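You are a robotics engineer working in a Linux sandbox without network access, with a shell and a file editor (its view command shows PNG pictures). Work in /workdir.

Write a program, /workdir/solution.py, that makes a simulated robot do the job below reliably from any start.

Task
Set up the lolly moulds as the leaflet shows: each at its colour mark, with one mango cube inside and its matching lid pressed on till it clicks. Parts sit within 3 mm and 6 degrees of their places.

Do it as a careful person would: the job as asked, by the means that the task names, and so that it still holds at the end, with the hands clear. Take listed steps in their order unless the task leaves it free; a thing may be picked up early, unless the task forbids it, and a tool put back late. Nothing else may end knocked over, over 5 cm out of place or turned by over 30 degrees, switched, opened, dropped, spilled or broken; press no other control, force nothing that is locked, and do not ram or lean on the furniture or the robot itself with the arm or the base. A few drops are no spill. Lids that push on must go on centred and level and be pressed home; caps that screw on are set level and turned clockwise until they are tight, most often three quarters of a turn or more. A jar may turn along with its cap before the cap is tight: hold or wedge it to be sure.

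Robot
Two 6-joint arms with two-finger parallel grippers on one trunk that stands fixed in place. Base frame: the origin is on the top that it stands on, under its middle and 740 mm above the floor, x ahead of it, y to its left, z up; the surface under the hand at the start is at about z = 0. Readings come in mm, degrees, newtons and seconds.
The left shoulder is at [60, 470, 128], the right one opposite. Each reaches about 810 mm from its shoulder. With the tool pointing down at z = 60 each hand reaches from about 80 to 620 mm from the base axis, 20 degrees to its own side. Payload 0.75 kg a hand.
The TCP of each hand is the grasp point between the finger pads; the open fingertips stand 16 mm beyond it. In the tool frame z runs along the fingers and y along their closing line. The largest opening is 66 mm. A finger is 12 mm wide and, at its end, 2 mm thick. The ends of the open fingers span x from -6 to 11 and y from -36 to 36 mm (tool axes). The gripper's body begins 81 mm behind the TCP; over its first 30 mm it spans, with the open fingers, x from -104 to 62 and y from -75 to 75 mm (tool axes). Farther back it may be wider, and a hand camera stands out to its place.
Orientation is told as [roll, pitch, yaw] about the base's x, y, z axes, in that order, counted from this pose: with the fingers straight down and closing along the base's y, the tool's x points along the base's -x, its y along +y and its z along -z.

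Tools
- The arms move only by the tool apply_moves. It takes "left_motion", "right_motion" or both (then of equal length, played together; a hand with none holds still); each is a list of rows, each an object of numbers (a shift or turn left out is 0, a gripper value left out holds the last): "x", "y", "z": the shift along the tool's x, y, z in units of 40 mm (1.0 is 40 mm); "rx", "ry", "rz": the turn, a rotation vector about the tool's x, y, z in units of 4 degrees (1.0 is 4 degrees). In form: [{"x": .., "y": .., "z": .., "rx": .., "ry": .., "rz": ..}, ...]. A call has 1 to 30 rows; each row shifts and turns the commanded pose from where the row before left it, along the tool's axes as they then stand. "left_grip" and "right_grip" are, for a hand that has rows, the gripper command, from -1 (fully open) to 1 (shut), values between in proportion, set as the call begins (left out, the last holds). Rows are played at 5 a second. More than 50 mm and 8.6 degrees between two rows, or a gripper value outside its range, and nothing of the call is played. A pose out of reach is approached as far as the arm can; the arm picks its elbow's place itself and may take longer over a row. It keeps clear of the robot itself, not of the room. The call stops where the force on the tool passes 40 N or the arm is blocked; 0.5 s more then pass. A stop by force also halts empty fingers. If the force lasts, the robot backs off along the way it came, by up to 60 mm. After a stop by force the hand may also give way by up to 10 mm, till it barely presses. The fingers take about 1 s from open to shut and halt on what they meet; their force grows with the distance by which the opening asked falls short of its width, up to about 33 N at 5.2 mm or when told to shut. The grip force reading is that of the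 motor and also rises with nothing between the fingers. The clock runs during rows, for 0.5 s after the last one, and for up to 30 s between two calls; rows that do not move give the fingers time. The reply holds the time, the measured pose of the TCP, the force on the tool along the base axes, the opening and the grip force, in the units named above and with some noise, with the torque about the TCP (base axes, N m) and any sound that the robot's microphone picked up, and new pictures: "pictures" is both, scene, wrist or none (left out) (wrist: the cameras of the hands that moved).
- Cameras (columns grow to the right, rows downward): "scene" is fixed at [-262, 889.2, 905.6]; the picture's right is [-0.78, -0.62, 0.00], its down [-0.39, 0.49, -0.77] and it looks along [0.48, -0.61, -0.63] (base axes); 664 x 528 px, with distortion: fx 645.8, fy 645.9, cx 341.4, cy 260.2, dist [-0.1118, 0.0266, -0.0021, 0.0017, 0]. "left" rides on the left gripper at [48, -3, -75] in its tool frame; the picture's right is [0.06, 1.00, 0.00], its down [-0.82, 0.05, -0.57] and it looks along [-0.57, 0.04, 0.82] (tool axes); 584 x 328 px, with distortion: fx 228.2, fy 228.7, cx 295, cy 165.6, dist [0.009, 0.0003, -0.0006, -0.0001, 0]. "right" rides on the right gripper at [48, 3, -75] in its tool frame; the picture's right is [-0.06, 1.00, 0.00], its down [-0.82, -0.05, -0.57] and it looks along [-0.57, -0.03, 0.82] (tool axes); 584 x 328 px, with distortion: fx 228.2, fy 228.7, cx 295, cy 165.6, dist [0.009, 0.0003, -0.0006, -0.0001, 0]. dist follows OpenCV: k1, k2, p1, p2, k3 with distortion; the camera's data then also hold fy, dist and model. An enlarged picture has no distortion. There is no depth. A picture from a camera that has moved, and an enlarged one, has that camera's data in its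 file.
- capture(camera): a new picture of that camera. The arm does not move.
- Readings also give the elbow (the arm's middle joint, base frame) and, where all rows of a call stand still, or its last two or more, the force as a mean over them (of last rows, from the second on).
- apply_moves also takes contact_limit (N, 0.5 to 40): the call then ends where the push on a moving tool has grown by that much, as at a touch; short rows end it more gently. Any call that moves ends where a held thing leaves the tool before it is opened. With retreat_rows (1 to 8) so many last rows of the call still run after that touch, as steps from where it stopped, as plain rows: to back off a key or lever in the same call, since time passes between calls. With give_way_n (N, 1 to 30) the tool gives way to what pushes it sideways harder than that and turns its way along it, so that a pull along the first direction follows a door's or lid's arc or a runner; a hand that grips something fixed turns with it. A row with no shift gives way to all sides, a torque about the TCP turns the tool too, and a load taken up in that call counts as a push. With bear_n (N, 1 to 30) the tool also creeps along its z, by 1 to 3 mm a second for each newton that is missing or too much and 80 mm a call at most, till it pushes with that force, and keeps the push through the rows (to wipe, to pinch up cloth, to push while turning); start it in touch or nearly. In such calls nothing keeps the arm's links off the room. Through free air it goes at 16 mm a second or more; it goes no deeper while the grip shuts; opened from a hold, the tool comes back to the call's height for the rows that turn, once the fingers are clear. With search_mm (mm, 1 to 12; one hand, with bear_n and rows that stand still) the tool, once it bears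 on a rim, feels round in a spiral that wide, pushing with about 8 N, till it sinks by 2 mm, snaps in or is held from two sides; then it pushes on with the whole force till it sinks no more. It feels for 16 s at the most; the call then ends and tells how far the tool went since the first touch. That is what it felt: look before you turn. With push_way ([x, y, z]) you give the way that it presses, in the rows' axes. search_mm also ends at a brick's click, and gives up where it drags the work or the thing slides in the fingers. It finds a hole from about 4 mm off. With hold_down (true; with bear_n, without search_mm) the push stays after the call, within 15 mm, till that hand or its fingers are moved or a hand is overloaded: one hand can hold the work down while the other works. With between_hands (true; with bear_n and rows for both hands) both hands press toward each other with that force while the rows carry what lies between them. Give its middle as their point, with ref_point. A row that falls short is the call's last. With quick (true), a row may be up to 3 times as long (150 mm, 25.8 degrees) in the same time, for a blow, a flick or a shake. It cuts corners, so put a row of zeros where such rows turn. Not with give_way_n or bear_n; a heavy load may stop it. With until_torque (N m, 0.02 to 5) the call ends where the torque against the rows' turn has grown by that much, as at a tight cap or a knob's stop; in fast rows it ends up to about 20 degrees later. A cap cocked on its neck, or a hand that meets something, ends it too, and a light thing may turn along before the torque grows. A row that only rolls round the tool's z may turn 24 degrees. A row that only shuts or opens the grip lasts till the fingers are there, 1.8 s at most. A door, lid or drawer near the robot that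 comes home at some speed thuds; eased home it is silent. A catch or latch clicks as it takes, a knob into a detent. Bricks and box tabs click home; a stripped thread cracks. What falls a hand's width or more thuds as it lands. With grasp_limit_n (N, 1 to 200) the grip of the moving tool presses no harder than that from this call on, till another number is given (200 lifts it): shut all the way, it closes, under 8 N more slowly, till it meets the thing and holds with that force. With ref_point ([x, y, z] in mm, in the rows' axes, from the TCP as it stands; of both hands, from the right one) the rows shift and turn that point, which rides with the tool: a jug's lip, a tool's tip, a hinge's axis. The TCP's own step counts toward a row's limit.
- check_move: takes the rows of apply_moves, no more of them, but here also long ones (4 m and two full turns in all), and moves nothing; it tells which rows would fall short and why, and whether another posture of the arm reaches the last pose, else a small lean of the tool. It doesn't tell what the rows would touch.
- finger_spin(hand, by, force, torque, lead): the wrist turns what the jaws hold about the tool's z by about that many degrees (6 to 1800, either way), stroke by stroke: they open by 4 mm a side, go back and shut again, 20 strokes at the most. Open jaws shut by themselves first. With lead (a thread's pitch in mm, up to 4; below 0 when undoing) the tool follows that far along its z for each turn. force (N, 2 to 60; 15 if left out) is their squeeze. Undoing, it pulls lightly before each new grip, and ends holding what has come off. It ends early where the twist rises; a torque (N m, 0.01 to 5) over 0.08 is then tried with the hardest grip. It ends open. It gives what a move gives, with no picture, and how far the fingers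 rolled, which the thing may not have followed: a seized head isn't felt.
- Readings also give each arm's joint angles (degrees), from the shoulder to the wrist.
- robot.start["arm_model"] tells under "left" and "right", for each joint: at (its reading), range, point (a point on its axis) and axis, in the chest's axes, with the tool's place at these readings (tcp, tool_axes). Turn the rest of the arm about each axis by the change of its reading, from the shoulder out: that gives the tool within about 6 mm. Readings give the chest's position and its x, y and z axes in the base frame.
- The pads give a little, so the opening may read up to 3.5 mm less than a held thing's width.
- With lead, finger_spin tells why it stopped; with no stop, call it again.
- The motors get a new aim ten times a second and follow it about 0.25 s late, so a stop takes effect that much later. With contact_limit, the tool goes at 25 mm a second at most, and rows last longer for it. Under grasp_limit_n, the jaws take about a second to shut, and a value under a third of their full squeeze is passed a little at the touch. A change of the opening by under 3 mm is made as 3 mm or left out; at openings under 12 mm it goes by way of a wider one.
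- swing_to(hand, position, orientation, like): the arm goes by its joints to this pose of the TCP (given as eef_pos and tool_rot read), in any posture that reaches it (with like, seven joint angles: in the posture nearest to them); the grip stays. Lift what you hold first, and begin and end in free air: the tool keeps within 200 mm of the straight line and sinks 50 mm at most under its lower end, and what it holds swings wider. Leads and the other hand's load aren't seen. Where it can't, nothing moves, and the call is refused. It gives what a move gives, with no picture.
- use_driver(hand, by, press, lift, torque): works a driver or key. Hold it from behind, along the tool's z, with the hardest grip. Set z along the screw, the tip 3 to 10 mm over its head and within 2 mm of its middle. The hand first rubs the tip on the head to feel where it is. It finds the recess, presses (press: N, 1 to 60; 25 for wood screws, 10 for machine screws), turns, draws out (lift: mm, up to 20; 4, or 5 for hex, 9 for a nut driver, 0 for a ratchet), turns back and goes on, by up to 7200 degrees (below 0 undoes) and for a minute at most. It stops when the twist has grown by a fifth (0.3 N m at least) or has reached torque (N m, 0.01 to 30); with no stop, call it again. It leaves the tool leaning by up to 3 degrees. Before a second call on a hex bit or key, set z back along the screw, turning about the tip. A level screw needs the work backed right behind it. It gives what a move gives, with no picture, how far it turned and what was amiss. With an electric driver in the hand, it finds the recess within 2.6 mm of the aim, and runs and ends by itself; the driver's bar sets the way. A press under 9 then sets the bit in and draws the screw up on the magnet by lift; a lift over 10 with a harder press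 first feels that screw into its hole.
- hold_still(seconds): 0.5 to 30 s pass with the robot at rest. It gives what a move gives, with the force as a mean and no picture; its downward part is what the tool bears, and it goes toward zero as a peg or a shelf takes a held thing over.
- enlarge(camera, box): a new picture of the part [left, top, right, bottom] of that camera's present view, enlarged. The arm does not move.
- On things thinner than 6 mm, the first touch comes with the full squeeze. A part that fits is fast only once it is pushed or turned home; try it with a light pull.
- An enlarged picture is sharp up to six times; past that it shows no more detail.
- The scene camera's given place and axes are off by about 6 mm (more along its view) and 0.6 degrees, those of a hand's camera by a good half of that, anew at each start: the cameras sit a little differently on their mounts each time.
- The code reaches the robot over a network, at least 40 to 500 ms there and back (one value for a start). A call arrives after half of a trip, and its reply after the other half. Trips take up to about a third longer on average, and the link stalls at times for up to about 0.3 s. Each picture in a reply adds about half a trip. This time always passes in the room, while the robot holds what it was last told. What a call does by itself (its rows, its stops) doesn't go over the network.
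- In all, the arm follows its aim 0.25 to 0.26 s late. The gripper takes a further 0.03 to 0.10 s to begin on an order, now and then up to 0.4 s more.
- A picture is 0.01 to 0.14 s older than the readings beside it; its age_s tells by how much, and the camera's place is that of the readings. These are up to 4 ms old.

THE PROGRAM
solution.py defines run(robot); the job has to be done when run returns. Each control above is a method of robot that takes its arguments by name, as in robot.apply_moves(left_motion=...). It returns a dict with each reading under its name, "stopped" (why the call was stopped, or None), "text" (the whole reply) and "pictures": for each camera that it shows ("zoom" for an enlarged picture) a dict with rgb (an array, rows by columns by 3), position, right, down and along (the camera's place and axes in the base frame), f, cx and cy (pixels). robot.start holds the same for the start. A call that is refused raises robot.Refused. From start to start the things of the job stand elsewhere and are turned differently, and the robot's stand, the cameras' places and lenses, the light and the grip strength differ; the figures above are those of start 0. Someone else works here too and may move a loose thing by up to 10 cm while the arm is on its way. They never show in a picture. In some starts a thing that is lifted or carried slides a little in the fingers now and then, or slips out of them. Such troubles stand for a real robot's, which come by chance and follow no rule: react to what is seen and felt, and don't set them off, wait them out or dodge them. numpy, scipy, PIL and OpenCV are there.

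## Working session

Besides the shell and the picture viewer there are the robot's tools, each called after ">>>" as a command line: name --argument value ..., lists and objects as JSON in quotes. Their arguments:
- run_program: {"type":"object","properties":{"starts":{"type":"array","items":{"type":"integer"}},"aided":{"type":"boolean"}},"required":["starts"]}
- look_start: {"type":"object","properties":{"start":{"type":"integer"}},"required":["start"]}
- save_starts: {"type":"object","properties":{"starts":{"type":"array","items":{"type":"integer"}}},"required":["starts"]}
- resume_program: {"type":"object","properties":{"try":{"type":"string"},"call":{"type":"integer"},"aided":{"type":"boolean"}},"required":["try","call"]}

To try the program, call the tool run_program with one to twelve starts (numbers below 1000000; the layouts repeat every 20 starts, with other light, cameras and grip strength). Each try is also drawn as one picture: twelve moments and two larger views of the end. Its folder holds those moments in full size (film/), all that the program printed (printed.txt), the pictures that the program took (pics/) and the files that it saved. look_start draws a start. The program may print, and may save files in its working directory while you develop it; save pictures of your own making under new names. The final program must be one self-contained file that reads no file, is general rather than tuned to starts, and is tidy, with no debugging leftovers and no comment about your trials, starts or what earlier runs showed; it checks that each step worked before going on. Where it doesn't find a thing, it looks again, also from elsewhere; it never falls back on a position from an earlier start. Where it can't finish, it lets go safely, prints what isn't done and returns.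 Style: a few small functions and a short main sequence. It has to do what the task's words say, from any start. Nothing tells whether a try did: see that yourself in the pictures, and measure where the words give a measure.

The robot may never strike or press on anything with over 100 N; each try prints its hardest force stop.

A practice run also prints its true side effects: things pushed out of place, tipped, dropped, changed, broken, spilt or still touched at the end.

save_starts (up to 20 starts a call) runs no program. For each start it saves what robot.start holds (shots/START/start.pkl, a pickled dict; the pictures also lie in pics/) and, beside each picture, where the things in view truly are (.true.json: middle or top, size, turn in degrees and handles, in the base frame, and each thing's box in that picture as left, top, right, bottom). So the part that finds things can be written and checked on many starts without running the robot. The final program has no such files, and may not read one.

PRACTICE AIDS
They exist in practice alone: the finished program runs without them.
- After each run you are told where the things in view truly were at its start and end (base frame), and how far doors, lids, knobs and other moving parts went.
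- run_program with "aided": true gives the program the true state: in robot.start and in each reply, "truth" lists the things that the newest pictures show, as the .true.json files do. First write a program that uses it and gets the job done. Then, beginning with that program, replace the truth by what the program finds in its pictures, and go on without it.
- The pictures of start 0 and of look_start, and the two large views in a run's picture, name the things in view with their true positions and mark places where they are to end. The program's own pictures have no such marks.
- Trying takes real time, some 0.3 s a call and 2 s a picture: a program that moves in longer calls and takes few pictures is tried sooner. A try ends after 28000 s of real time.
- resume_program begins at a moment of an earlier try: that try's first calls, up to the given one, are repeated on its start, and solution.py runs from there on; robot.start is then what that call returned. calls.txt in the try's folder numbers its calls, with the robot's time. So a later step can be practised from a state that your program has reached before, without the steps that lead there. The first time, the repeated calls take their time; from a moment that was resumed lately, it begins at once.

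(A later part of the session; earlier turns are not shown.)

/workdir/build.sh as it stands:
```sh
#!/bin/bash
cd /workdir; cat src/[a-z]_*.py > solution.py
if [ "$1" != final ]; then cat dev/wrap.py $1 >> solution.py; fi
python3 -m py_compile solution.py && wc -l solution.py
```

```bash
cd /workdir && cat src/f_plan.py src/g_steps.py
```

```text
# ---------------------------------------------------------------- choosing how to take and put a thing

TILTS = (0, 12, 24, 34, 42, 49, 56, -15, -30)
PAD = shift(x=-4, z=-8)  # from the middle of the finger pads to the TCP
BACK = shift(z=-70)  # from a grasp to where the hand looks before it
RISE = {"mould": 72, "cube": 25, "lid": 53}  # from a thing's place up to where it is aimed
# The tool's possible poses in the frame of the thing that it holds.
GRIPS = {kind: [shift(z=height) @ pointing(0, tilt) @ PAD for tilt in tilts]
         for kind, height, tilts in (("mould", 66, TILTS), ("cube", 4, (0, 20)), ("lid", 26, TILTS))}


def effort(arm, tool, via, opening, obstacles):
    """How awkward it is for the arm to work at this pose and at the one that it comes by."""
    reach = max(norm(arm.wrist(tool)), norm(arm.wrist(via)))
    if reach > 602:
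        return np.inf
    q = np.abs([arm.joints(tool), arm.joints(via)])
    slack = min(((175, 84, 168, 175, 126, 175) - q).min(), q[:, 4].min() - 5)
    if slack < 3:
        return np.inf
    points = np.concatenate([placed(tool + f * (via - tool), hand(opening)) for f in (0, 0.25, 0.5)])
    gap = min([t.distance(points).min() for t in obstacles if norm(t.middle() - tool[:3, 3]) < 330] + [points[:, 2].min() + 2])
    leaflet = (points[:, 0] - 0.55 * points[:, 2] - 480).max()
    cost = max(0, reach - 575) ** 2 / 25 + max(0, 15 - slack) ** 2 / 8 + max(0, 10 - gap) ** 2 + max(0, leaflet) / 2
    return cost + (180 - lean(tool)) / 4 + (q[0, 3] + q[0, 5]) / 40 if gap > 0 else np.inf


def easiest(arm, tools, via, opening, obstacles):
    """The cost and the pose of the best of these tool poses. The one that the hand is at is preferred."""
    now = arm.pose()
    costs = [effort(arm, tool, via(tool), opening, obstacles) - 6 * near(now, via(tool), 40, 7) for tool in tools]
    return min(costs), tools[int(np.argmin(costs))]


def best_put(scene, arm, thing, in_hand, hole):
    """The cost and the tool's pose with which the held thing is best put at the hole."""
    kind, seat = thing.kind, scene.seat(hole, thing.kind)
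    if kind == "cube":
        tools = [shift(*seat[:2, 3], 91 + abs(tilt) / 12) @ pointing(azimuth, tilt) @ shift(*-in_hand[:3, 3])
                 for tilt in TILTS for azimuth in range(0, 360, 15)]
    else:
        tools = [seat @ turn("z", yaw) @ inv(in_hand) for yaw in range(0, 360, SYMMETRY[kind])]
    apart_from = [thing, *scene.at(hole)]
    return easiest(arm, tools, lambda tool: shift(z=RISE[kind]) @ tool, WIDTH[kind] + 11, [t for t in scene.things if t not in apart_from])


def best_take(scene, arms, things, hole):
    """The least cost of bringing one of the things to the hole, and the plan: arm, thing, tool pose and grip."""
    best = np.inf, None
    for arm, grip in product(arms, GRIPS[things[0].kind] if things else []):
        takes = [(*easiest(arm, [thing.pose @ turn("z", yaw) @ grip for yaw in range(0, 360, SYMMETRY[thing.kind])],
                           lambda tool: tool @ BACK, WIDTH[thing.kind] + 18, [t for t in scene.things if t is not thing]), thing)
                 for thing in things]
        cost, tool, thing = min(takes, key=lambda take: take[0])
        if cost - 6 < best[0]:
            cost += best_put(scene, arm, thing, inv(grip), hole)[0]
            if cost < best[0]:
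                best = cost, (arm, thing, tool, grip)
    return best


def next_place(scene, arms, hole):
    """Where a lid for the hole goes next: there or, if that is awkward, loosely onto a free mould to be taken anew."""
    lids, extra = scene.suitable("lid", hole), 25
    best = best_take(scene, arms, lids, hole)[0], hole
    for free, yaw in product(scene.open_holes("lid"), range(5, 180, 15)):
        place = Hole(free.x, free.y, hole.colour, yaw)
        if best[0] > extra + 8 and not any(t.kind == "lid" for t in scene.at(place)):
            cost = extra + best_take(scene, arms, [Thing("lid", hole.colour, scene.seat(place, "lid"))], hole)[0]
            if cost < best[0]:
                best = min(best, (cost + best_take(scene, arms, lids, place)[0], place))
    return best[1]


# ---------------------------------------------------------------- looking round

SPOTS = list(product((200, 335, 470), range(-510, 511, 170)))


def survey_pose(arm, x, y, swing=0, tilt=0, back=150):
    """A pose from which the camera has this spot of the table in the clear part of its picture."""
    pose = shift(x, y, 50) @ pointing(heading((x, y) - arm.shoulder[:2]) + swing, tilt) @ shift(z=-back)
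    return arm.within_reach(shift(z=max(0, 175 - pose[2, 3])) @ pose, 585)


def go(arms, arm, pose, **options):
    """Sends one arm to the pose, the other being out of its way."""
    for other in arms:
        if other is not arm:
            other.park()
    return arm.travel(pose, **options)


def surveys(arms, first):
    """Pictures of the whole table, those near the first spot first, and then all again from other sides."""
    for swing, (x, y) in product((0, 100), sorted(SPOTS, key=lambda spot: norm(np.subtract(spot, first)))):
        arm, side = (arms[0], 1) if y > 0 else (arms[1], -1)
        go(arms, arm, survey_pose(arm, x, y, swing * side, back=180), grip=66)
        yield arm.look()


def search(scene, arms, kind):
    """Looks over the table until no thing of this kind is missing."""
    views = surveys(arms, scene.last_spot.get(kind, scene.stand.pose[:2, 3]))
    while scene.missing(kind) and (view := next(views, None)):
        scene.update(view)
    return not scene.missing(kind)


def sight(view, *poses):
    """Seeks the empty stand round these poses and wherever its colours show, not trusting the camera's place.

    Returns its pose and the information matrix of that, or None.
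    """
    best, seen = (0.78, None), Thing("stand", "white")
    for pose, way in product([*poses, *view.guesses(seen, [], 6)], box((0, -20, 20), (0, -20, 20), [0])):
        if best[0] < 0.9:
            seen.pose = shift(*way) @ pose
            score, information = view.fit([seen], [], ANY_POSE, (10, 10, 8, 6, 5, 4, 3, 3, 0, 0))
            best = max(best, (score, (seen.pose, information)), key=lambda fit: fit[0])
    return best[1]


def adjust(arms, shots, stand):
    """Finds the arms' errors and the stand's pose that explain the shots best; returns each shot's miss."""
    n = len(Arm.SPREAD)

    def misses(x):
        pose, found = shift(x[-3], x[-2]) @ turn("z", x[-1]), []
        for arm, reading, seen, weight in shots:
            now = arm.camera(reading, x[arms.index(arm) * n:][:n] * Arm.SPREAD) @ seen
            found.append(weight @ np.r_[(now - pose)[:3, 3], unscrew(now @ inv(pose))[3:]])
        return np.array(found)

    x = np.r_[np.concatenate([arm.errors / Arm.SPREAD for arm in arms]), stand.pose[:2, 3], heading(stand.pose[:, 0])]
    x = least_squares(lambda x: np.r_[misses(x).ravel(), x[:-3]], x, loss="soft_l1", f_scale=2.5).x
    for arm, errors in zip(arms, x[:-3].reshape(2, n)):
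        arm.errors = errors * Arm.SPREAD
    stand.pose = shift(x[-3], x[-2]) @ turn("z", x[-1])
    return norm(misses(x), axis=1)


def calibrate(arms, stand):
    """Lets each hand camera see the stand from all round, which tells how far the arm's readings are off."""
    shots, misses = [], None
    for arm in arms[::-1]:
        for swing, tilt in ((0, 0), (-70, 10), (-140, -15), (-140, -45), (-30, 45), (30, 25), (70, 10), (140, -15), (140, -45), (0, 50)):
            go(arms, arm, survey_pose(arm, *stand.pose[:2, 3], swing, tilt, 130))
            view = arm.look()
            if found := sight(view, stand.pose):
                spread = inv(found[1]) * 2 + np.diag([0.2] * 3 + [0.08] * 3) ** 2
                shots.append((arm, arm.reading, inv(view.camera) @ found[0], inv(np.linalg.cholesky(spread))))
                misses = adjust(arms, shots, stand)
    while len(shots) > 1 and misses.max() > 6:
        del shots[misses.argmax()]
        misses = adjust(arms, shots, stand)
    return all(sum(shot[0] is arm for shot in shots) >= 7 for arm in arms)


def prepare(arms):
    """Finds the stand, calibrates the arms on it and then finds all the other things. Returns the scene, or None."""
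    for found in islice(filter(None, map(sight, surveys(arms, np.mean(SPOTS, 0)))), 4):
        scene = Scene(Thing("stand", "white", found[0]))
        if calibrate(arms, scene.stand):
            for kind in ("lid", "mould", "cube"):
                search(scene, arms, kind)
            return scene
        for arm in arms:
            arm.errors = 0 * arm.errors


def look_down(scene, arms, hole):
    """A picture from straight above the hole."""
    def cost(arm, pose):
        reached = arm.within_reach(pose)
        return effort(arm, reached, reached, 66, []) + 2 * apart(pose, reached) + apart(arm.pose(), pose) / 15

    spot = scene.seat(hole, "mould")[:2, 3]
    options = [(arm, shift(*spot, 255) @ pointing(heading(spot - arm.shoulder[:2]) + swing, -32) @ shift(*-arm.mount[:3, 3]))
               for arm in arms for swing in (-150, -120, -90, 90, 120, 150)]
    arm, pose = min(options, key=lambda option: cost(*option))
    go(arms, arm, arm.within_reach(pose))
    view = arm.look()
    scene.follow_stand(view)
    return view


def check(scene, arms, kind, hole, clicked=False, least=0.1):
    """Looks whether a thing of this kind is at the hole, and notes it there. A lid that hasn't clicked is still loose."""
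    view = look_down(scene, arms, hole)
    seat, mould = scene.seat(hole, kind), Thing("mould", hole.colour, scene.seat(hole, "mould"))
    home = hole if kind != "lid" or (clicked and hole in HOLES) else None
    things = [Thing(kind, "mango" if kind == "cube" else hole.colour, seat @ way, home, not home) for way in [shift()] + ASKEW * (not home)]
    if kind == "cube":
        thing, there = things[0], view.contents(mould) - scene.empty[hole] > least
    else:
        scores = [view.fit([t], scene.things, (6, 6, 5, 2, 2, 3), (12, 8, 6, 4, 3, 0))[0] * (apart(t.pose, seat) < 15) for t in things]
        thing = things[int(np.argmax(scores))]
        there = max(scores) > 0.75 - 0.2 * view.filled(thing, scene.things)[0]
    if there:
        thing.pose = seat if home else shift(z=(seat - thing.pose)[2, 3] + 3) @ thing.pose
        scene.things.append(thing)
        if kind == "mould":
            scene.empty[hole] = view.contents(mould)
    return there


def recover(scene, arms, kind):
    """Makes sure that all things of this kind are known. One that isn't on the table may have fallen into the stand."""
    return search(scene, arms, kind) or any(
        check(scene, arms, kind, hole._replace(colour=colour) if kind == "lid" else hole)
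        for _, colour in scene.missing(kind) for hole in scene.open_holes(kind))


# ---------------------------------------------------------------- taking and putting

def approach(scene, arms, kind, hole):
    """Brings a hand before a thing that suits the hole, until a look from there confirms the plan."""
    view = None
    for _ in range(6):
        plan = best_take(scene, arms, scene.suitable(kind, hole), hole)[1]
        if plan is None:
            return None
        arm, thing, tool, _ = plan
        if view and thing.seen is view and near(arm.pose(), tool @ BACK, 15, 16):
            return plan
        go(arms, arm, tool @ BACK, grip=66)
        view = arm.look()
        scene.update(view)


def take(scene, arm, thing, tool, grip):
    """Closes the hand on the thing and lifts it; false if the thing has gone or the hand has met it."""
    before, width = thing.middle(), WIDTH[thing.kind]
    if arm.advance(tool, (52, 38), width + 18) and scene.locate(arm.look(), thing) and norm(thing.middle() - before) < 10:
        tool = shift(*(thing.middle() - before)) @ tool
        if arm.advance(tool, (24, 14, 6, 0), width + 18):
            arm.play([{}] * 4, grip=0, grasp_limit_n=4 if thing.kind == "cube" else 200)
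            if abs(arm.read("width") - width) < 6:
                arm.held, arm.in_hand, arm.clicked = thing, inv(arm.pose()) @ tool @ inv(grip), False
                arm.lift(45)
                measure_held(scene, arm, arm.look())
                return True
            arm.play([{}] * 3, grip=width + 18)
    arm.move(tool @ BACK)
    return False


def measure_held(scene, arm, view):
    """Finds how a mould or lid sits in the fingers. It may have slid, or swung about the line on which they close."""
    thing, tool, fits = arm.held, arm.pose(), []
    if thing is None or thing.kind == "cube":
        return thing is not None
    for sunk, slide, swing, doubt in ((0, 4, 0.4, 0), (7, 4, 0.4, 0.01), (0, 10, 0.4, 0.1), (0, 10, 10, 0.2)):
        thing.pose = shift(z=-sunk) @ tool @ arm.in_hand
        score = view.fit([thing], scene.things, (slide, 2, slide, 0.4, swing, 1), (1.6 * slide, slide, 0.6 * slide, 4, 3, 0), tool)[0]
        fits.append((score - doubt, thing.pose))
    score, pose = max(fits, key=lambda fit: fit[0])
    if score > 0.55:
        arm.in_hand = inv(tool) @ pose
    thing.pose = tool @ arm.in_hand
    return score > 0.55


def lookouts(scene, arm, over):
    """Poses from which to look at the stand: this one if it shows half of the holes, then others above the stand."""
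    x, y, z = placed(inv(over @ arm.mount) @ scene.stand.pose, [(hole.x, hole.y, 52) for hole in HOLES]).T
    shown = (np.abs(x) < 1.1 * z) & (np.abs(y + 0.3 * z) < 0.38 * z)
    middle = scene.stand.pose[:2, 3]
    swing = (heading(-over[:, 0]) - heading(middle - arm.shoulder[:2]) + 180) % 360 - 180
    above = [(np.clip(swing, -150, 150), 0, 130), (0, -10, 170), (-70, -10, 230), (70, -10, 230)]
    return [over] * int(shown.sum() >= 3) + [arm.raised(survey_pose(arm, *middle, *way)) for way in above]


def aim(scene, arm, hole):
    """Looks at the stand and the held thing, and brings that over its place. Returns the tool's goal, or None."""
    thing, misses, sure = arm.held, 0, False
    for _ in range(8):
        cost, tool = best_put(scene, arm, thing, arm.in_hand, hole)
        over = shift(z=RISE[thing.kind]) @ tool
        if not arm.held or cost == np.inf:
            return None
        if sure and arm.travel(over):
            return tool
        poses, before = lookouts(scene, arm, over), scene.stand.pose
        arm.travel(poses[misses % len(poses)])
        view = arm.look()
        seen = scene.follow_stand(view) & (measure_held(scene, arm, view) or misses >= 2)
        sure, misses = seen and near(before, scene.stand.pose, 20, 10), misses + (not seen)


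def drop(arm, tool):
    """Lets the held cube go in the mould's mouth. The fingers shut again, lest they wedge there and lift the mould."""
    for _ in range(3):
        if abs(arm.above(tool)) < 3 or not arm.lower(tool, 0):
            break
    arm.play([{}] * 4, grip=arm.read("width") + 7)
    arm.play([{}] * 5, grip=4)
    return not arm.held


def press(arm, tool):
    """Presses the held lid ever harder until it clicks, then takes the load off again."""
    for force in (14, 21, 27, 32, 35):
        if arm.clicked or arm.above(tool) < -8 or not arm.push(force):
            break
    arm.push(4)
    return arm.clicked


def feel(arm, tool):
    """Touches the held lid down, each time where its seat most likely is, and presses it home where it sinks over the rim."""
    steps = np.arange(-7, 7.1, 0.25)
    seats, goal, drifts = box(steps, steps, [0]), tool, []
    last = placed(turn("z", heading(arm.wrist(tool))), (1.5, 0, RIM))  # bearing on the lid, the arm reads a little far out
    for _ in range(20):
        arm.touch(goal)
        spot = arm.offset(tool)
        if not arm.held or ((arm.clicked or spot[2] < last[2] - 2) and press(arm, goal)):
            break
        if not drifts or spot[2] > last[2] + 2:
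            # The search begins anew if the lid has slid in the fingers or its last touch was in the seat after all.
            belief = (1 + (norm((seats - last)[:, :2], axis=1) / 2) ** 2) ** -2
        belief *= 1 - 0.7 * np.exp(-(norm((seats - spot)[:, :2], axis=1) / 1.4) ** 2)
        drifts.append(arm.offset(goal) * (1, 1, 0))
        likeliest = seats[gaussian_filter(belief.reshape(len(steps), -1), 3).argmax()] + (0, 0, spot[2] - RIM)
        goal, last = shift(*(likeliest - np.sum(drifts, 0) / (len(drifts) + 1))) @ tool, spot
        arm.lower(goal, 16, 11.5, 8)
        arm.centre(goal)
    return arm.clicked


def put(arm, tool, hole):
    """Lowers the held thing to its place, where a lid is pressed home; false if it didn't get there."""
    kind = arm.held.kind
    outside, inside = {"mould": ((62, 55, 49), (39, 26, 13, 2)), "cube": ((15, 7), ()), "lid": ((38, 26, 17, 10), ())}[kind]
    arm.settle()
    if not arm.lower(tool, *outside):
        return False
    arm.centre(tool)
    if not (arm.lower(tool, *inside) and arm.held):
        return False
    if kind == "cube":
        return drop(arm, tool)
    if kind == "lid":
        return feel(arm, tool) if hole in HOLES else arm.lower(tool, 5)
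    return True


def deliver(scene, arm, hole, source):
    """Puts the held thing at the hole or, failing that, back."""
    kind = arm.held.kind
    for _ in range(4):
        tool = aim(scene, arm, hole) if arm.held else None
        if tool is None:
            break
        if put(arm, tool, hole):
            return
        arm.lift(max(20, RISE[kind] - arm.above(tool)))
    if arm.held and arm.travel(shift(z=55) @ source @ inv(arm.in_hand)):
        arm.lower(source @ inv(arm.in_hand), 46, 38, 26, 14, 2)


def let_go(arm):
    if arm.held:
        arm.held = None
        arm.play([{}] * 4, grip=arm.read("width") + 14)
    arm.lift(35)
    arm.move(arm.within_reach(arm.pose() @ shift(z=-55)), grip=66)


def serve(scene, arms, kind, hole):
    """Fetches a thing of this kind, puts it at the hole and looks whether it is there."""
    plan = approach(scene, arms, kind, hole)
    if plan is None:
        return
    arm, thing, source = plan[0], plan[1], plan[1].pose
    if take(scene, *plan):
        if arm.held:
            deliver(scene, arm, hole, source)
        let_go(arm)
        scene.forget(thing)
        if not check(scene, arms, kind, hole, arm.clicked) and not search(scene, arms, kind):
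            check(scene, arms, kind, hole, arm.clicked, least=0.03)  # it is nowhere else, so a fainter sign will do


def fill(scene, arms, kind, arm):
    """Serves all holes with this kind, the farthest from the arm first. A hole that gives trouble is put off."""
    tries = Counter()
    while holes := [hole for hole in scene.open_holes(kind) if tries[hole] < 8]:
        hole = min(holes, key=lambda hole: (not scene.suitable(kind, hole), tries[hole] // 4, -norm(scene.seat(hole, kind)[:3, 3] - arm.shoulder)))
        tries[hole] += 1 if recover(scene, arms, kind) else 4
        if hole in scene.open_holes(kind):
            serve(scene, arms, kind, next_place(scene, arms, hole) if kind == "lid" else hole)
    return not scene.open_holes(kind)


def run(robot):
    arms = [Arm(robot, "left"), Arm(robot, "right")]
    scene = prepare(arms)
    if scene is None:
        print("Nothing is done: the stand could not be found and measured.")
    else:
        for kind, arm in (("mould", arms[0]), ("cube", arms[0]), ("lid", arms[1])):
            if not fill(scene, arms, kind, arm):
                marks = ", ".join(hole.colour for hole in scene.open_holes(kind))
                print(f"Not done: the {kind}s at these marks, and the steps after them: {marks}.")
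                break
    for arm in arms:
        arm.park()
```

```bash
cd /workdir && ./build.sh final && tail -25 solution.py && python3 -m pyflakes solution.py 2>/dev/null; grep -n "open(\|print(\|truth\|pickle\|imwrite\|save" solution.py; cat dev/sum.sh; ls; cp solution.py old/solution_final_a.py
```

```text
1024 solution.py

def fill(scene, arms, kind, arm):
    """Serves all holes with this kind, the farthest from the arm first. A hole that gives trouble is put off."""
    tries = Counter()
    while holes := [hole for hole in scene.open_holes(kind) if tries[hole] < 8]:
        hole = min(holes, key=lambda hole: (not scene.suitable(kind, hole), tries[hole] // 4, -norm(scene.seat(hole, kind)[:3, 3] - arm.shoulder)))
        tries[hole] += 1 if recover(scene, arms, kind) else 4
        if hole in scene.open_holes(kind):
            serve(scene, arms, kind, next_place(scene, arms, hole) if kind == "lid" else hole)
    return not scene.open_holes(kind)


def run(robot):
    arms = [Arm(robot, "left"), Arm(robot, "right")]
    scene = prepare(arms)
    if scene is None:
        print("Nothing is done: the stand could not be found and measured.")
    else:
        for kind, arm in (("mould", arms[0]), ("cube", arms[0]), ("lid", arms[1])):
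            if not fill(scene, arms, kind, arm):
                marks = ", ".join(hole.colour for hole in scene.open_holes(kind))
                print(f"Not done: the {kind}s at these marks, and the steps after them: {marks}.")
                break
    for arm in arms:
        arm.park()
1016:        print("Nothing is done: the stand could not be found and measured.")
1021:                print(f"Not done: the {kind}s at these marks, and the steps after them: {marks}.")
#!/bin/bash
for r in /workdir/runs/$1*; do echo "== $(basename $r) $(head -3 $r/printed.txt | tr '\n' ' ')"; grep -E "STOP|held LOST|approach.*None|search.*False|press.*False|put.*False|take.*False|held False|stand False|Trace|thud|check.*-> False|aim.*None|best_take.*None" $r/log.txt | sed -E 's/<[^>]*>//g; s/  +/ /g' | cut -c1-${3:-130} | head -${2:-10}; done
__pycache__
build.sh
dev
log.txt
old
pics
runs
shots
solution.py
src
start0
```

>>> run_program --starts '[304,306,307,309,311,312,313,317,321,342,363,385]'

```text
start 304: the program ran to its end; ended at 1596 s after 877 calls; force stops 0; side effects: none; picture: runs/028_start304/film.png
truly, at the start (base frame, mm): lolly stand middle [377.0, -56.0, 26.0], turned -159.0 degrees; lolly mould middle [383.0, 230.0, 45.0], turned -90.0 degrees; mango cube middle [250.0, 285.0, 17.0], turned -90.0 degrees; lolly mould middle [468.0, 230.0, 45.0], turned -90.0 degrees; lolly mould middle [383.0, 150.0, 45.0], turned -90.0 degrees; mango cube middle [250.0, 230.0, 17.0], turned -90.0 degrees; lolly mould middle [449.0, 158.0, 45.0], turned 10.0 degrees; mango cube middle [292.0, 230.0, 17.0], turned -90.0 degrees; lolly mould middle [383.0, 310.0, 45.0], turned -90.0 degrees; mango cube middle [250.0, 175.0, 17.0], turned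 -90.0 degrees; lolly mould middle [468.0, 310.0, 45.0], turned -90.0 degrees; mango cube middle [292.0, 175.0, 17.0], turned -90.0 degrees; stick lid middle [429.0, -309.0, 55.0], turned -95.0 degrees; stick lid middle [339.0, -301.0, 55.0], turned -95.0 degrees; stick lid middle [415.0, -469.0, 55.0], turned -95.0 degrees; stick lid middle [326.0, -461.0, 55.0], turned -95.0 degrees
truly, at the end (base frame, mm): lolly stand middle [377.0, -56.0, 26.0], turned -159.0 degrees; lolly mould middle [455.0, -64.0, 48.0], turned -95.0 degrees; lolly mould middle [430.0, 2.0, 48.0], turned -105.0 degrees; lolly mould middle [390.0, -88.0, 48.0], turned -107.0 degrees; lolly mould middle [364.0, -24.0, 48.0], turned -21.0 degrees; mango cube middle [322.0, -113.0, 20.0], turned -130.0 degrees; lolly mould middle [299.0, -48.0, 48.0], turned -90.0 degrees; mango cube middle [297.0, -46.0, 20.0], turned -51.0 degrees; lolly mould middle [325.0, -113.0, 48.0], turned -141.0 degrees; mango cube middle [369.0, -20.0, 20.0], turned -21.0 degrees; stick lid middle [455.0, -64.0, 89.0], turned -159.0 degrees; stick lid middle [430.0, 2.0, 89.0], turned -159.0 degrees; stick lid middle [364.0, -24.0, 89.0], turned -159.0 degrees; stick lid middle [390.0, -88.0, 89.0], turned -159.0 degrees; stick lid middle [325.0, -113.0, 89.0], turned -160.0 degrees; stick lid middle [299.0, -48.0, 89.0], turned -158.0 degrees

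start 306: the program ran to its end; ended at 1640 s after 897 calls; force stops 0; side effects: none; picture: runs/028_start306/film.png
truly, at the start (base frame, mm): lolly stand middle [274.0, -114.0, 26.0], turned -149.0 degrees; lolly mould middle [319.0, 177.0, 45.0], turned -89.0 degrees; mango cube middle [186.0, 231.0, 17.0], turned -89.0 degrees; lolly mould middle [404.0, 178.0, 45.0], turned -89.0 degrees; mango cube middle [228.0, 231.0, 17.0], turned -89.0 degrees; lolly mould middle [319.0, 97.0, 45.0], turned -89.0 degrees; mango cube middle [186.0, 176.0, 17.0], turned -89.0 degrees; lolly mould middle [404.0, 98.0, 45.0], turned -89.0 degrees; mango cube middle [228.0, 176.0, 17.0], turned -89.0 degrees; lolly mould middle [318.0, 257.0, 45.0], turned -89.0 degrees; mango cube middle [187.0, 121.0, 17.0], turned -89.0 degrees; lolly mould middle [403.0, 258.0, 45.0], turned -89.0 degrees; mango cube middle [229.0, 121.0, 17.0], turned -89.0 degrees; stick lid middle [344.0, -365.0, 55.0], turned -89.0 degrees; stick lid middle [254.0, -367.0, 55.0], turned -89.0 degrees; stick lid middle [346.0, -525.0, 55.0], turned -89.0 degrees
truly, at the end (base frame, mm): lolly stand middle [268.0, -120.0, 26.0], turned -150.0 degrees; lolly mould middle [346.0, -116.0, 48.0], turned -106.0 degrees; lolly mould middle [311.0, -56.0, 48.0], turned -101.0 degrees; lolly mould middle [285.0, -152.0, 48.0], turned -95.0 degrees; lolly mould middle [250.0, -89.0, 48.0], turned -121.0 degrees; mango cube middle [345.0, -116.0, 20.0], turned -117.0 degrees; lolly mould middle [225.0, -186.0, 48.0], turned -147.0 degrees; mango cube middle [252.0, -89.0, 20.0], turned 98.0 degrees; lolly mould middle [190.0, -124.0, 48.0], turned -142.0 degrees; mango cube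 middle [309.0, -56.0, 20.0], turned 131.0 degrees; stick lid middle [346.0, -116.0, 89.0], turned -150.0 degrees; stick lid middle [311.0, -56.0, 89.0], turned -149.0 degrees; stick lid middle [250.0, -89.0, 89.0], turned 30.0 degrees; stick lid middle [285.0, -152.0, 89.0], turned 30.0 degrees; stick lid middle [190.0, -124.0, 89.0], turned -150.0 degrees; stick lid middle [225.0, -186.0, 89.0], turned -150.0 degrees

start 307: the program ran to its end; ended at 1523 s after 877 calls; force stops 0; side effects: none; picture: runs/028_start307/film.png
truly, at the start (base frame, mm): lolly stand middle [357.0, -18.0, 26.0], turned -5.0 degrees; lolly mould middle [381.0, 297.0, 45.0], turned -90.0 degrees; mango cube middle [249.0, 351.0, 17.0], turned -90.0 degrees; lolly mould middle [466.0, 297.0, 45.0], turned -90.0 degrees; mango cube middle [291.0, 351.0, 17.0], turned -90.0 degrees; lolly mould middle [381.0, 217.0, 45.0], turned -90.0 degrees; mango cube middle [249.0, 296.0, 17.0], turned -90.0 degrees; lolly mould middle [466.0, 217.0, 45.0], turned -90.0 degrees; mango cube middle [291.0, 296.0, 17.0], turned -90.0 degrees; lolly mould middle [381.0, 377.0, 45.0], turned -90.0 degrees; mango cube middle [249.0, 241.0, 17.0], turned -90.0 degrees; lolly mould middle [466.0, 377.0, 45.0], turned -90.0 degrees; mango cube middle [291.0, 241.0, 17.0], turned -90.0 degrees; stick lid middle [417.0, -261.0, 55.0], turned -90.0 degrees; stick lid middle [327.0, -260.0, 55.0], turned -90.0 degrees; stick lid middle [416.0, -421.0, 55.0], turned -90.0 degrees
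truly, at the end (base frame, mm): lolly stand middle [357.0, -18.0, 26.0], turned -6.0 degrees; lolly mould middle [290.0, 24.0, 48.0], turned -103.0 degrees; lolly mould middle [285.0, -45.0, 48.0], turned -119.0 degrees; lolly mould middle [354.0, -53.0, 48.0], turned -87.0 degrees; mango cube middle [287.0, -47.0, 20.0], turned -135.0 degrees; lolly mould middle [361.0, 17.0, 48.0], turned 116.0 degrees; lolly mould middle [430.0, 10.0, 48.0], turned -132.0 degrees; mango cube middle [361.0, 16.0, 20.0], turned -120.0 degrees; lolly mould middle [424.0, -59.0, 48.0], turned -137.0 degrees; mango cube middle [287.0, 25.0, 19.0], turned -73.0 degrees; stick lid middle [285.0, -45.0, 89.0], turned 175.0 degrees; stick lid middle [290.0, 24.0, 89.0], turned -6.0 degrees; stick lid middle [354.0, -53.0, 89.0], turned 175.0 degrees; stick lid middle [361.0, 17.0, 89.0], turned -5.0 degrees; stick lid middle [424.0, -59.0, 89.0], turned 174.0 degrees; stick lid middle [430.0, 10.0, 89.0], turned 175.0 degrees

start 309: the program ran to its end; ended at 1778 s after 1107 calls; force stops 0; side effects: none; picture: runs/028_start309/film.png
truly, at the start (base frame, mm): lolly stand middle [367.0, -72.0, 26.0], turned -87.0 degrees; lolly mould middle [368.0, 248.0, 45.0], turned -88.0 degrees; mango cube middle [234.0, 297.0, 17.0], turned -88.0 degrees; lolly mould middle [453.0, 251.0, 45.0], turned -88.0 degrees; mango cube middle [276.0, 299.0, 17.0], turned -88.0 degrees; lolly mould middle [371.0, 168.0, 45.0], turned -88.0 degrees; mango cube middle [236.0, 242.0, 17.0], turned -88.0 degrees; lolly mould middle [456.0, 171.0, 45.0], turned -88.0 degrees; mango cube middle [278.0, 244.0, 17.0], turned -88.0 degrees; lolly mould middle [365.0, 328.0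, 45.0], turned -88.0 degrees; mango cube middle [238.0, 187.0, 17.0], turned -88.0 degrees; lolly mould middle [450.0, 331.0, 45.0], turned -88.0 degrees; mango cube middle [280.0, 189.0, 17.0], turned -88.0 degrees; stick lid middle [406.0, -272.0, 55.0], turned -81.0 degrees; stick lid middle [317.0, -285.0, 55.0], turned -81.0 degrees; stick lid middle [430.0, -430.0, 55.0], turned -81.0 degrees
truly, at the end (base frame, mm): lolly stand middle [367.0, -72.0, 26.0], turned -87.0 degrees; lolly mould middle [397.0, 0.0, 48.0], turned 38.0 degrees; lolly mould middle [329.0, -4.0, 48.0], turned -100.0 degrees; lolly mould middle [332.0, -73.0, 48.0], turned -82.0 degrees; mango cube middle [328.0, -75.0, 19.0], turned 131.0 degrees; lolly mould middle [403.0, -71.0, 48.0], turned -144.0 degrees; lolly mould middle [336.0, -145.0, 48.0], turned -147.0 degrees; mango cube middle [399.0, -2.0, 20.0], turned -146.0 degrees; lolly mould middle [406.0, -140.0, 48.0], turned -53.0 degrees; mango cube middle [332.0, -2.0, 19.0], turned 26.0 degrees; stick lid middle [329.0, -4.0, 89.0], turned -88.0 degrees; stick lid middle [397.0, 0.0, 89.0], turned 94.0 degrees; stick lid middle [403.0, -71.0, 89.0], turned 92.0 degrees; stick lid middle [332.0, -73.0, 89.0], turned 92.0 degrees; stick lid middle [336.0, -145.0, 89.0], turned -87.0 degrees; stick lid middle [406.0, -140.0, 89.0], turned -88.0 degrees

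start 311: the program ran to its end; ended at 920 s after 528 calls; force stops 0; side effects: none; picture: runs/028_start311/film.png
truly, at the start (base frame, mm): lolly stand middle [378.0, -102.0, 26.0], turned -169.0 degrees; lolly mould middle [371.0, 194.0, 45.0], turned -86.0 degrees; mango cube middle [235.0, 239.0, 17.0], turned -86.0 degrees; lolly mould middle [456.0, 199.0, 45.0], turned -86.0 degrees; mango cube middle [277.0, 242.0, 17.0], turned -86.0 degrees; lolly mould middle [376.0, 114.0, 45.0], turned -86.0 degrees; mango cube middle [238.0, 184.0, 17.0], turned -86.0 degrees; lolly mould middle [449.0, 105.0, 45.0], turned 173.0 degrees; mango cube middle [280.0, 187.0, 17.0], turned -86.0 degrees; lolly mould middle [365.0, 273.0, 45.0], turned -86.0 degrees; mango cube middle [242.0, 129.0, 17.0], turned -86.0 degrees; lolly mould middle [450.0, 279.0, 45.0], turned -86.0 degrees; mango cube middle [284.0, 132.0, 17.0], turned -86.0 degrees; stick lid middle [421.0, -349.0, 55.0], turned -93.0 degrees; stick lid middle [332.0, -345.0, 55.0], turned -93.0 degrees; stick lid middle [413.0, -509.0, 55.0], turned -93.0 degrees
truly, at the end (base frame, mm): lolly stand middle [378.0, -102.0, 26.0], turned -169.0 degrees; lolly mould middle [441.0, -55.0, 48.0], turned -124.0 degrees; mango cube middle [235.0, 239.0, 17.0], turned -86.0 degrees; lolly mould middle [458.0, 202.0, 45.0], turned 66.0 degrees; mango cube middle [277.0, 242.0, 17.0], turned -86.0 degrees; lolly mould middle [385.0, -136.0, 48.0], turned -109.0 degrees; mango cube middle [239.0, 184.0, 17.0], turned -86.0 degrees; lolly mould middle [372.0, -67.0, 48.0], turned 159.0 degrees; mango cube middle [280.0, 187.0, 17.0], turned -86.0 degrees; lolly mould middle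 [315.0, -149.0, 48.0], turned -90.0 degrees; mango cube middle [242.0, 129.0, 17.0], turned -86.0 degrees; lolly mould middle [303.0, -80.0, 48.0], turned -122.0 degrees; mango cube middle [284.0, 132.0, 17.0], turned -86.0 degrees; stick lid middle [421.0, -349.0, 55.0], turned -93.0 degrees; stick lid middle [332.0, -345.0, 55.0], turned -93.0 degrees; stick lid middle [413.0, -509.0, 55.0], turned -93.0 degrees
Not done: the moulds at these marks, and the steps after them: green.

start 312: the program ran to its end; ended at 1890 s after 1005 calls; force stops 0; side effects: none; picture: runs/028_start312/film.png
truly, at the start (base frame, mm): lolly stand middle [381.0, 7.0, 26.0], turned 17.0 degrees; lolly mould middle [378.0, 344.0, 45.0], turned -88.0 degrees; mango cube middle [244.0, 395.0, 17.0], turned -88.0 degrees; lolly mould middle [463.0, 347.0, 45.0], turned -88.0 degrees; mango cube middle [286.0, 396.0, 17.0], turned -88.0 degrees; lolly mould middle [380.0, 264.0, 45.0], turned -88.0 degrees; mango cube middle [246.0, 340.0, 17.0], turned -88.0 degrees; lolly mould middle [465.0, 267.0, 45.0], turned -88.0 degrees; mango cube middle [288.0, 341.0, 17.0], turned -88.0 degrees; lolly mould middle [376.0, 424.0, 45.0], turned -88.0 degrees; mango cube middle [247.0, 285.0, 17.0], turned -88.0 degrees; lolly mould middle [461.0, 427.0, 45.0], turned -88.0 degrees; mango cube middle [289.0, 286.0, 17.0], turned -88.0 degrees; stick lid middle [400.0, -209.0, 55.0], turned -93.0 degrees; stick lid middle [310.0, -205.0, 55.0], turned -93.0 degrees; stick lid middle [393.0, -369.0, 55.0], turned -93.0 degrees
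truly, at the end (base frame, mm): lolly stand middle [382.0, 8.0, 26.0], turned 17.0 degrees; lolly mould middle [326.0, -46.0, 48.0], turned 86.0 degrees; lolly mould middle [306.0, 21.0, 48.0], turned -121.0 degrees; mango cube middle [461.0, -4.0, 20.0], turned -149.0 degrees; lolly mould middle [393.0, -26.0, 48.0], turned -85.0 degrees; lolly mould middle [371.0, 42.0, 48.0], turned -128.0 degrees; lolly mould middle [439.0, 61.0, 48.0], turned -137.0 degrees; lolly mould middle [460.0, -5.0, 48.0], turned -130.0 degrees; mango cube middle [373.0, 43.0, 20.0], turned -151.0 degrees; stick lid middle [326.0, -46.0, 89.0], turned -163.0 degrees; stick lid middle [306.0, 21.0, 89.0], turned -164.0 degrees; stick lid middle [393.0, -26.0, 89.0], turned -163.0 degrees; stick lid middle [371.0, 42.0, 89.0], turned 17.0 degrees; stick lid middle [460.0, -5.0, 89.0], turned 16.0 degrees; stick lid middle [439.0, 61.0, 89.0], turned 16.0 degrees; napkin middle [351.0, 657.0, 18.0], its own corners [[315.0, 611.0, 1.0], [265.0, 679.0, 15.0], [380.0, 758.0, 1.0], [467.0, 548.0, 1.0]], 32% lying open

start 313: the program ran to its end; ended at 1341 s after 942 calls; force stops 0; side effects: none; picture: runs/028_start313/film.png
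truly, at the start (base frame, mm): lolly stand middle [280.0, -102.0, 26.0], turned 133.0 degrees; lolly mould middle [351.0, 217.0, 45.0], turned -73.0 degrees; mango cube middle [200.0, 285.0, 17.0], turned -90.0 degrees; lolly mould middle [418.0, 230.0, 45.0], turned -90.0 degrees; mango cube middle [242.0, 285.0, 17.0], turned -90.0 degrees; lolly mould middle [333.0, 150.0, 45.0], turned -90.0 degrees; mango cube middle [200.0, 230.0, 17.0], turned -90.0 degrees; lolly mould middle [407.0, 143.0, 45.0], turned 163.0 degrees; mango cube middle [242.0, 230.0, 17.0], turned -90.0 degrees; lolly mould middle [333.0, 310.0, 45.0], turned -90.0 degrees; mango cube middle [200.0, 175.0, 17.0], turned -90.0 degrees; lolly mould middle [418.0, 310.0, 45.0], turned -90.0 degrees; mango cube middle [242.0, 175.0, 17.0], turned -90.0 degrees; stick lid middle [341.0, -317.0, 55.0], turned -88.0 degrees; stick lid middle [251.0, -320.0, 55.0], turned -88.0 degrees; stick lid middle [347.0, -477.0, 55.0], turned -88.0 degrees
truly, at the end (base frame, mm): lolly stand middle [279.0, -102.0, 26.0], turned 133.0 degrees; lolly mould middle [303.0, -177.0, 48.0], turned -118.0 degrees; lolly mould middle [352.0, -128.0, 48.0], turned -142.0 degrees; lolly mould middle [306.0, -79.0, 48.0], turned -109.0 degrees; lolly mould middle [253.0, -127.0, 48.0], turned 121.0 degrees; mango cube middle [303.0, -83.0, 20.0], turned -69.0 degrees; lolly mould middle [256.0, -27.0, 48.0], turned 131.0 degrees; mango cube middle [207.0, -74.0, 20.0], turned -175.0 degrees; lolly mould middle [205.0, -75.0, 48.0], turned -140.0 degrees; mango cube middle [254.0, -23.0, 20.0], turned -92.0 degrees; stick lid middle [303.0, -177.0, 89.0], turned -47.0 degrees; stick lid middle [352.0, -128.0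, 89.0], turned -47.0 degrees; stick lid middle [253.0, -127.0, 89.0], turned 133.0 degrees; stick lid middle [306.0, -79.0, 89.0], turned 133.0 degrees; stick lid middle [205.0, -75.0, 89.0], turned -47.0 degrees; stick lid middle [256.0, -27.0, 89.0], turned -48.0 degrees

start 317: the program ran to its end; ended at 1459 s after 1008 calls; force stops 0; side effects: none; picture: runs/028_start317/film.png
truly, at the start (base frame, mm): lolly stand middle [394.0, -58.0, 26.0], turned -79.0 degrees; lolly mould middle [371.0, 228.0, 45.0], turned -90.0 degrees; mango cube middle [238.0, 282.0, 17.0], turned -90.0 degrees; lolly mould middle [456.0, 228.0, 45.0], turned -90.0 degrees; mango cube middle [280.0, 282.0, 17.0], turned -90.0 degrees; lolly mould middle [372.0, 148.0, 45.0], turned -90.0 degrees; mango cube middle [239.0, 227.0, 17.0], turned -90.0 degrees; lolly mould middle [490.0, 123.0, 45.0], turned 107.0 degrees; mango cube middle [281.0, 227.0, 17.0], turned -90.0 degrees; lolly mould middle [371.0, 308.0, 45.0], turned -90.0 degrees; mango cube middle [239.0, 172.0, 17.0], turned -90.0 degrees; lolly mould middle [456.0, 308.0, 45.0], turned -90.0 degrees; mango cube middle [281.0, 172.0, 17.0], turned -90.0 degrees; stick lid middle [397.0, -293.0, 55.0], turned -85.0 degrees; stick lid middle [308.0, -301.0, 55.0], turned -85.0 degrees; stick lid middle [411.0, -453.0, 55.0], turned -85.0 degrees
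truly, at the end (base frame, mm): lolly stand middle [393.0, -59.0, 26.0], turned -78.0 degrees; lolly mould middle [346.0, 2.0, 48.0], turned -94.0 degrees; lolly mould middle [414.0, 16.0, 48.0], turned -112.0 degrees; lolly mould middle [359.0, -67.0, 48.0], turned -74.0 degrees; mango cube middle [360.0, -71.0, 20.0], turned -3.0 degrees; lolly mould middle [428.0, -52.0, 48.0], turned 86.0 degrees; lolly mould middle [372.0, -134.0, 48.0], turned -145.0 degrees; mango cube middle [347.0, -2.0, 19.0], turned 169.0 degrees; lolly mould middle [442.0, -120.0, 48.0], turned -59.0 degrees; mango cube middle [411.0, 19.0, 19.0], turned 60.0 degrees; stick lid middle [346.0, 2.0, 89.0], turned -79.0 degrees; stick lid middle [414.0, 16.0, 89.0], turned 102.0 degrees; stick lid middle [359.0, -67.0, 89.0], turned 101.0 degrees; stick lid middle [428.0, -52.0, 89.0], turned -79.0 degrees; stick lid middle [372.0, -134.0, 89.0], turned -78.0 degrees; stick lid middle [442.0, -120.0, 89.0], turned -78.0 degrees

start 321: the program ran to its end; ended at 1783 s after 1077 calls; force stops 0; side effects: none; picture: runs/028_start321/film.png
truly, at the start (base frame, mm): lolly stand middle [352.0, 3.0, 26.0], turned 162.0 degrees; lolly mould middle [383.0, 330.0, 45.0], turned -90.0 degrees; mango cube middle [250.0, 385.0, 17.0], turned -90.0 degrees; lolly mould middle [468.0, 330.0, 45.0], turned -90.0 degrees; mango cube middle [292.0, 385.0, 17.0], turned -90.0 degrees; lolly mould middle [383.0, 250.0, 45.0], turned -90.0 degrees; mango cube middle [250.0, 330.0, 17.0], turned -90.0 degrees; lolly mould middle [468.0, 250.0, 45.0], turned -90.0 degrees; mango cube middle [292.0, 330.0, 17.0], turned -90.0 degrees; lolly mould middle [383.0, 410.0,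 45.0], turned -90.0 degrees; mango cube middle [250.0, 275.0, 17.0], turned -90.0 degrees; lolly mould middle [468.0, 410.0, 45.0], turned -90.0 degrees; mango cube middle [292.0, 275.0, 17.0], turned -90.0 degrees; stick lid middle [412.0, -204.0, 55.0], turned -88.0 degrees; stick lid middle [322.0, -207.0, 55.0], turned -88.0 degrees; stick lid middle [418.0, -364.0, 55.0], turned -88.0 degrees
truly, at the end (base frame, mm): lolly stand middle [353.0, 4.0, 26.0], turned 162.0 degrees; lolly mould middle [410.0, -50.0, 48.0], turned -148.0 degrees; lolly mould middle [431.0, 15.0, 48.0], turned -76.0 degrees; lolly mould middle [363.0, 37.0, 48.0], turned -84.0 degrees; lolly mould middle [343.0, -28.0, 48.0], turned -124.0 degrees; lolly mould middle [276.0, -8.0, 48.0], turned -150.0 degrees; lolly mould middle [297.0, 58.0, 48.0], turned -70.0 degrees; mango cube middle [276.0, -9.0, 20.0], turned 25.0 degrees; stick lid middle [410.0, -50.0, 89.0], turned 162.0 degrees; stick lid middle [431.0, 15.0, 89.0], turned -18.0 degrees; stick lid middle [343.0, -28.0, 89.0], turned 163.0 degrees; stick lid middle [363.0, 37.0, 89.0], turned -18.0 degrees; stick lid middle [276.0, -8.0, 89.0], turned 162.0 degrees; stick lid middle [297.0, 58.0, 89.0], turned -18.0 degrees; napkin middle [351.0, 657.0, 18.0], its own corners [[315.0, 611.0, 1.0], [266.0, 679.0, 15.0], [380.0, 758.0, 1.0], [467.0, 547.0, 1.0]], 32% lying open; lolly mould tray middle [363.0, 330.0, 8.0], turned -90.0 degrees

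start 342: the program ran to its end; ended at 1435 s after 972 calls; force stops 0; side effects: none; picture: runs/028_start342/film.png
truly, at the start (base frame, mm): lolly stand middle [354.0, 0.0, 26.0], turned 14.0 degrees; lolly mould middle [372.0, 295.0, 45.0], turned -91.0 degrees; mango cube middle [241.0, 353.0, 17.0], turned -91.0 degrees; lolly mould middle [457.0, 293.0, 45.0], turned -91.0 degrees; mango cube middle [283.0, 352.0, 17.0], turned -91.0 degrees; lolly mould middle [370.0, 215.0, 45.0], turned -91.0 degrees; mango cube middle [240.0, 298.0, 17.0], turned -91.0 degrees; lolly mould middle [561.0, 245.0, 41.0], turned 37.0 degrees; mango cube middle [282.0, 297.0, 17.0], turned -91.0 degrees; lolly mould middle [374.0, 375.0, 45.0], turned -91.0 degrees; mango cube middle [238.0, 243.0, 17.0], turned -91.0 degrees; lolly mould middle [459.0, 373.0, 45.0], turned -91.0 degrees; mango cube middle [280.0, 242.0, 17.0], turned -91.0 degrees; stick lid middle [408.0, -250.0, 55.0], turned -90.0 degrees; stick lid middle [318.0, -250.0, 55.0], turned -90.0 degrees; stick lid middle [408.0, -410.0, 55.0], turned -90.0 degrees
truly, at the end (base frame, mm): lolly stand middle [355.0, 2.0, 26.0], turned 14.0 degrees; lolly mould middle [295.0, -48.0, 48.0], turned -88.0 degrees; lolly mould middle [278.0, 20.0, 48.0], turned -134.0 degrees; lolly mould middle [364.0, -32.0, 48.0], turned 92.0 degrees; lolly mould middle [347.0, 37.0, 48.0], turned 16.0 degrees; mango cube middle [294.0, -51.0, 20.0], turned -171.0 degrees; lolly mould middle [430.0, -16.0, 48.0], turned -119.0 degrees; mango cube middle [276.0, 22.0, 20.0], turned -40.0 degrees; lolly mould middle [414.0, 53.0, 48.0], turned -122.0 degrees; mango cube middle [348.0, 40.0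, 20.0], turned -150.0 degrees; stick lid middle [295.0, -48.0, 89.0], turned -166.0 degrees; stick lid middle [278.0, 20.0, 89.0], turned -166.0 degrees; stick lid middle [347.0, 37.0, 89.0], turned -167.0 degrees; stick lid middle [364.0, -32.0, 89.0], turned -166.0 degrees; stick lid middle [414.0, 53.0, 89.0], turned -166.0 degrees; stick lid middle [430.0, -16.0, 89.0], turned -166.0 degrees

start 363: the program ran to its end; ended at 1443 s after 925 calls; force stops 0; side effects: none; picture: runs/028_start363/film.png
truly, at the start (base frame, mm): lolly stand middle [337.0, -68.0, 26.0], turned 3.0 degrees; lolly mould middle [383.0, 230.0, 45.0], turned -90.0 degrees; mango cube middle [250.0, 285.0, 17.0], turned -90.0 degrees; lolly mould middle [468.0, 230.0, 45.0], turned -90.0 degrees; mango cube middle [292.0, 285.0, 17.0], turned -90.0 degrees; lolly mould middle [383.0, 150.0, 45.0], turned -90.0 degrees; mango cube middle [250.0, 230.0, 17.0], turned -90.0 degrees; lolly mould middle [468.0, 150.0, 45.0], turned -90.0 degrees; mango cube middle [292.0, 230.0, 17.0], turned -90.0 degrees; lolly mould middle [383.0, 310.0, 45.0], turned -90.0 degrees; mango cube middle [250.0, 175.0, 17.0], turned -90.0 degrees; lolly mould middle [468.0, 310.0, 45.0], turned -90.0 degrees; mango cube middle [292.0, 175.0, 17.0], turned -90.0 degrees; stick lid middle [434.0, -312.0, 55.0], turned -106.0 degrees; stick lid middle [347.0, -288.0, 55.0], turned -106.0 degrees; stick lid middle [390.0, -466.0, 55.0], turned -106.0 degrees
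truly, at the end (base frame, mm): lolly stand middle [337.0, -68.0, 26.0], turned 3.0 degrees; lolly mould middle [265.0, -35.0, 48.0], turned -98.0 degrees; lolly mould middle [268.0, -106.0, 48.0], turned -134.0 degrees; lolly mould middle [334.0, -32.0, 48.0], turned -84.0 degrees; lolly mould middle [338.0, -102.0, 48.0], turned -147.0 degrees; mango cube middle [264.0, -105.0, 21.0], turned -5.0 degrees; lolly mould middle [405.0, -28.0, 48.0], turned -106.0 degrees; mango cube middle [332.0, -33.0, 20.0], turned -149.0 degrees; lolly mould middle [409.0, -98.0, 48.0], turned -120.0 degrees; mango cube middle [260.0, -37.0, 20.0], turned -147.0 degrees; stick lid middle [268.0, -106.0, 89.0], turned -177.0 degrees; stick lid middle [265.0, -35.0, 89.0], turned -177.0 degrees; stick lid middle [334.0, -32.0, 89.0], turned -177.0 degrees; stick lid middle [338.0, -102.0, 89.0], turned -175.0 degrees; stick lid middle [409.0, -98.0, 89.0], turned -176.0 degrees; stick lid middle [405.0, -28.0, 89.0], turned 3.0 degrees

start 385: the program ran to its end; ended at 1298 s after 778 calls; force stops 0; side effects: none; picture: runs/028_start385/film.png
truly, at the start (base frame, mm): lolly stand middle [326.0, -56.0, 26.0], turned -3.0 degrees; lolly mould middle [378.0, 247.0, 45.0], turned -88.0 degrees; mango cube middle [243.0, 296.0, 17.0], turned -88.0 degrees; lolly mould middle [463.0, 250.0, 45.0], turned -88.0 degrees; mango cube middle [285.0, 298.0, 17.0], turned -88.0 degrees; lolly mould middle [381.0, 167.0, 45.0], turned -88.0 degrees; mango cube middle [246.0, 241.0, 17.0], turned -88.0 degrees; lolly mould middle [495.0, 159.0, 45.0], turned 83.0 degrees; mango cube middle [288.0, 243.0, 17.0], turned -88.0 degrees; lolly mould middle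 [375.0, 327.0, 45.0], turned -88.0 degrees; mango cube middle [248.0, 186.0, 17.0], turned -88.0 degrees; lolly mould middle [460.0, 330.0, 45.0], turned -88.0 degrees; mango cube middle [290.0, 188.0, 17.0], turned -88.0 degrees; stick lid middle [404.0, -266.0, 55.0], turned -77.0 degrees; stick lid middle [316.0, -287.0, 55.0], turned -77.0 degrees; stick lid middle [441.0, -421.0, 55.0], turned -77.0 degrees
truly, at the end (base frame, mm): lolly stand middle [327.0, -55.0, 26.0], turned -2.0 degrees; lolly mould middle [255.0, -87.0, 48.0], turned 74.0 degrees; lolly mould middle [258.0, -17.0, 48.0], turned -101.0 degrees; lolly mould middle [325.0, -89.0, 48.0], turned -93.0 degrees; mango cube middle [255.0, -87.0, 19.0], turned 131.0 degrees; lolly mould middle [328.0, -19.0, 48.0], turned 46.0 degrees; lolly mould middle [399.0, -22.0, 48.0], turned -120.0 degrees; mango cube middle [260.0, -16.0, 20.0], turned -80.0 degrees; lolly mould middle [396.0, -92.0, 48.0], turned -123.0 degrees; mango cube middle [333.0, -18.0, 20.0], turned -82.0 degrees; stick lid middle [255.0, -87.0, 89.0], turned 178.0 degrees; stick lid middle [258.0, -17.0, 89.0], turned 179.0 degrees; stick lid middle [325.0, -89.0, 89.0], turned -2.0 degrees; stick lid middle [328.0, -19.0, 89.0], turned -2.0 degrees; stick lid middle [396.0, -92.0, 89.0], turned 178.0 degrees; stick lid middle [399.0, -22.0, 89.0], turned -2.0 degrees
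```

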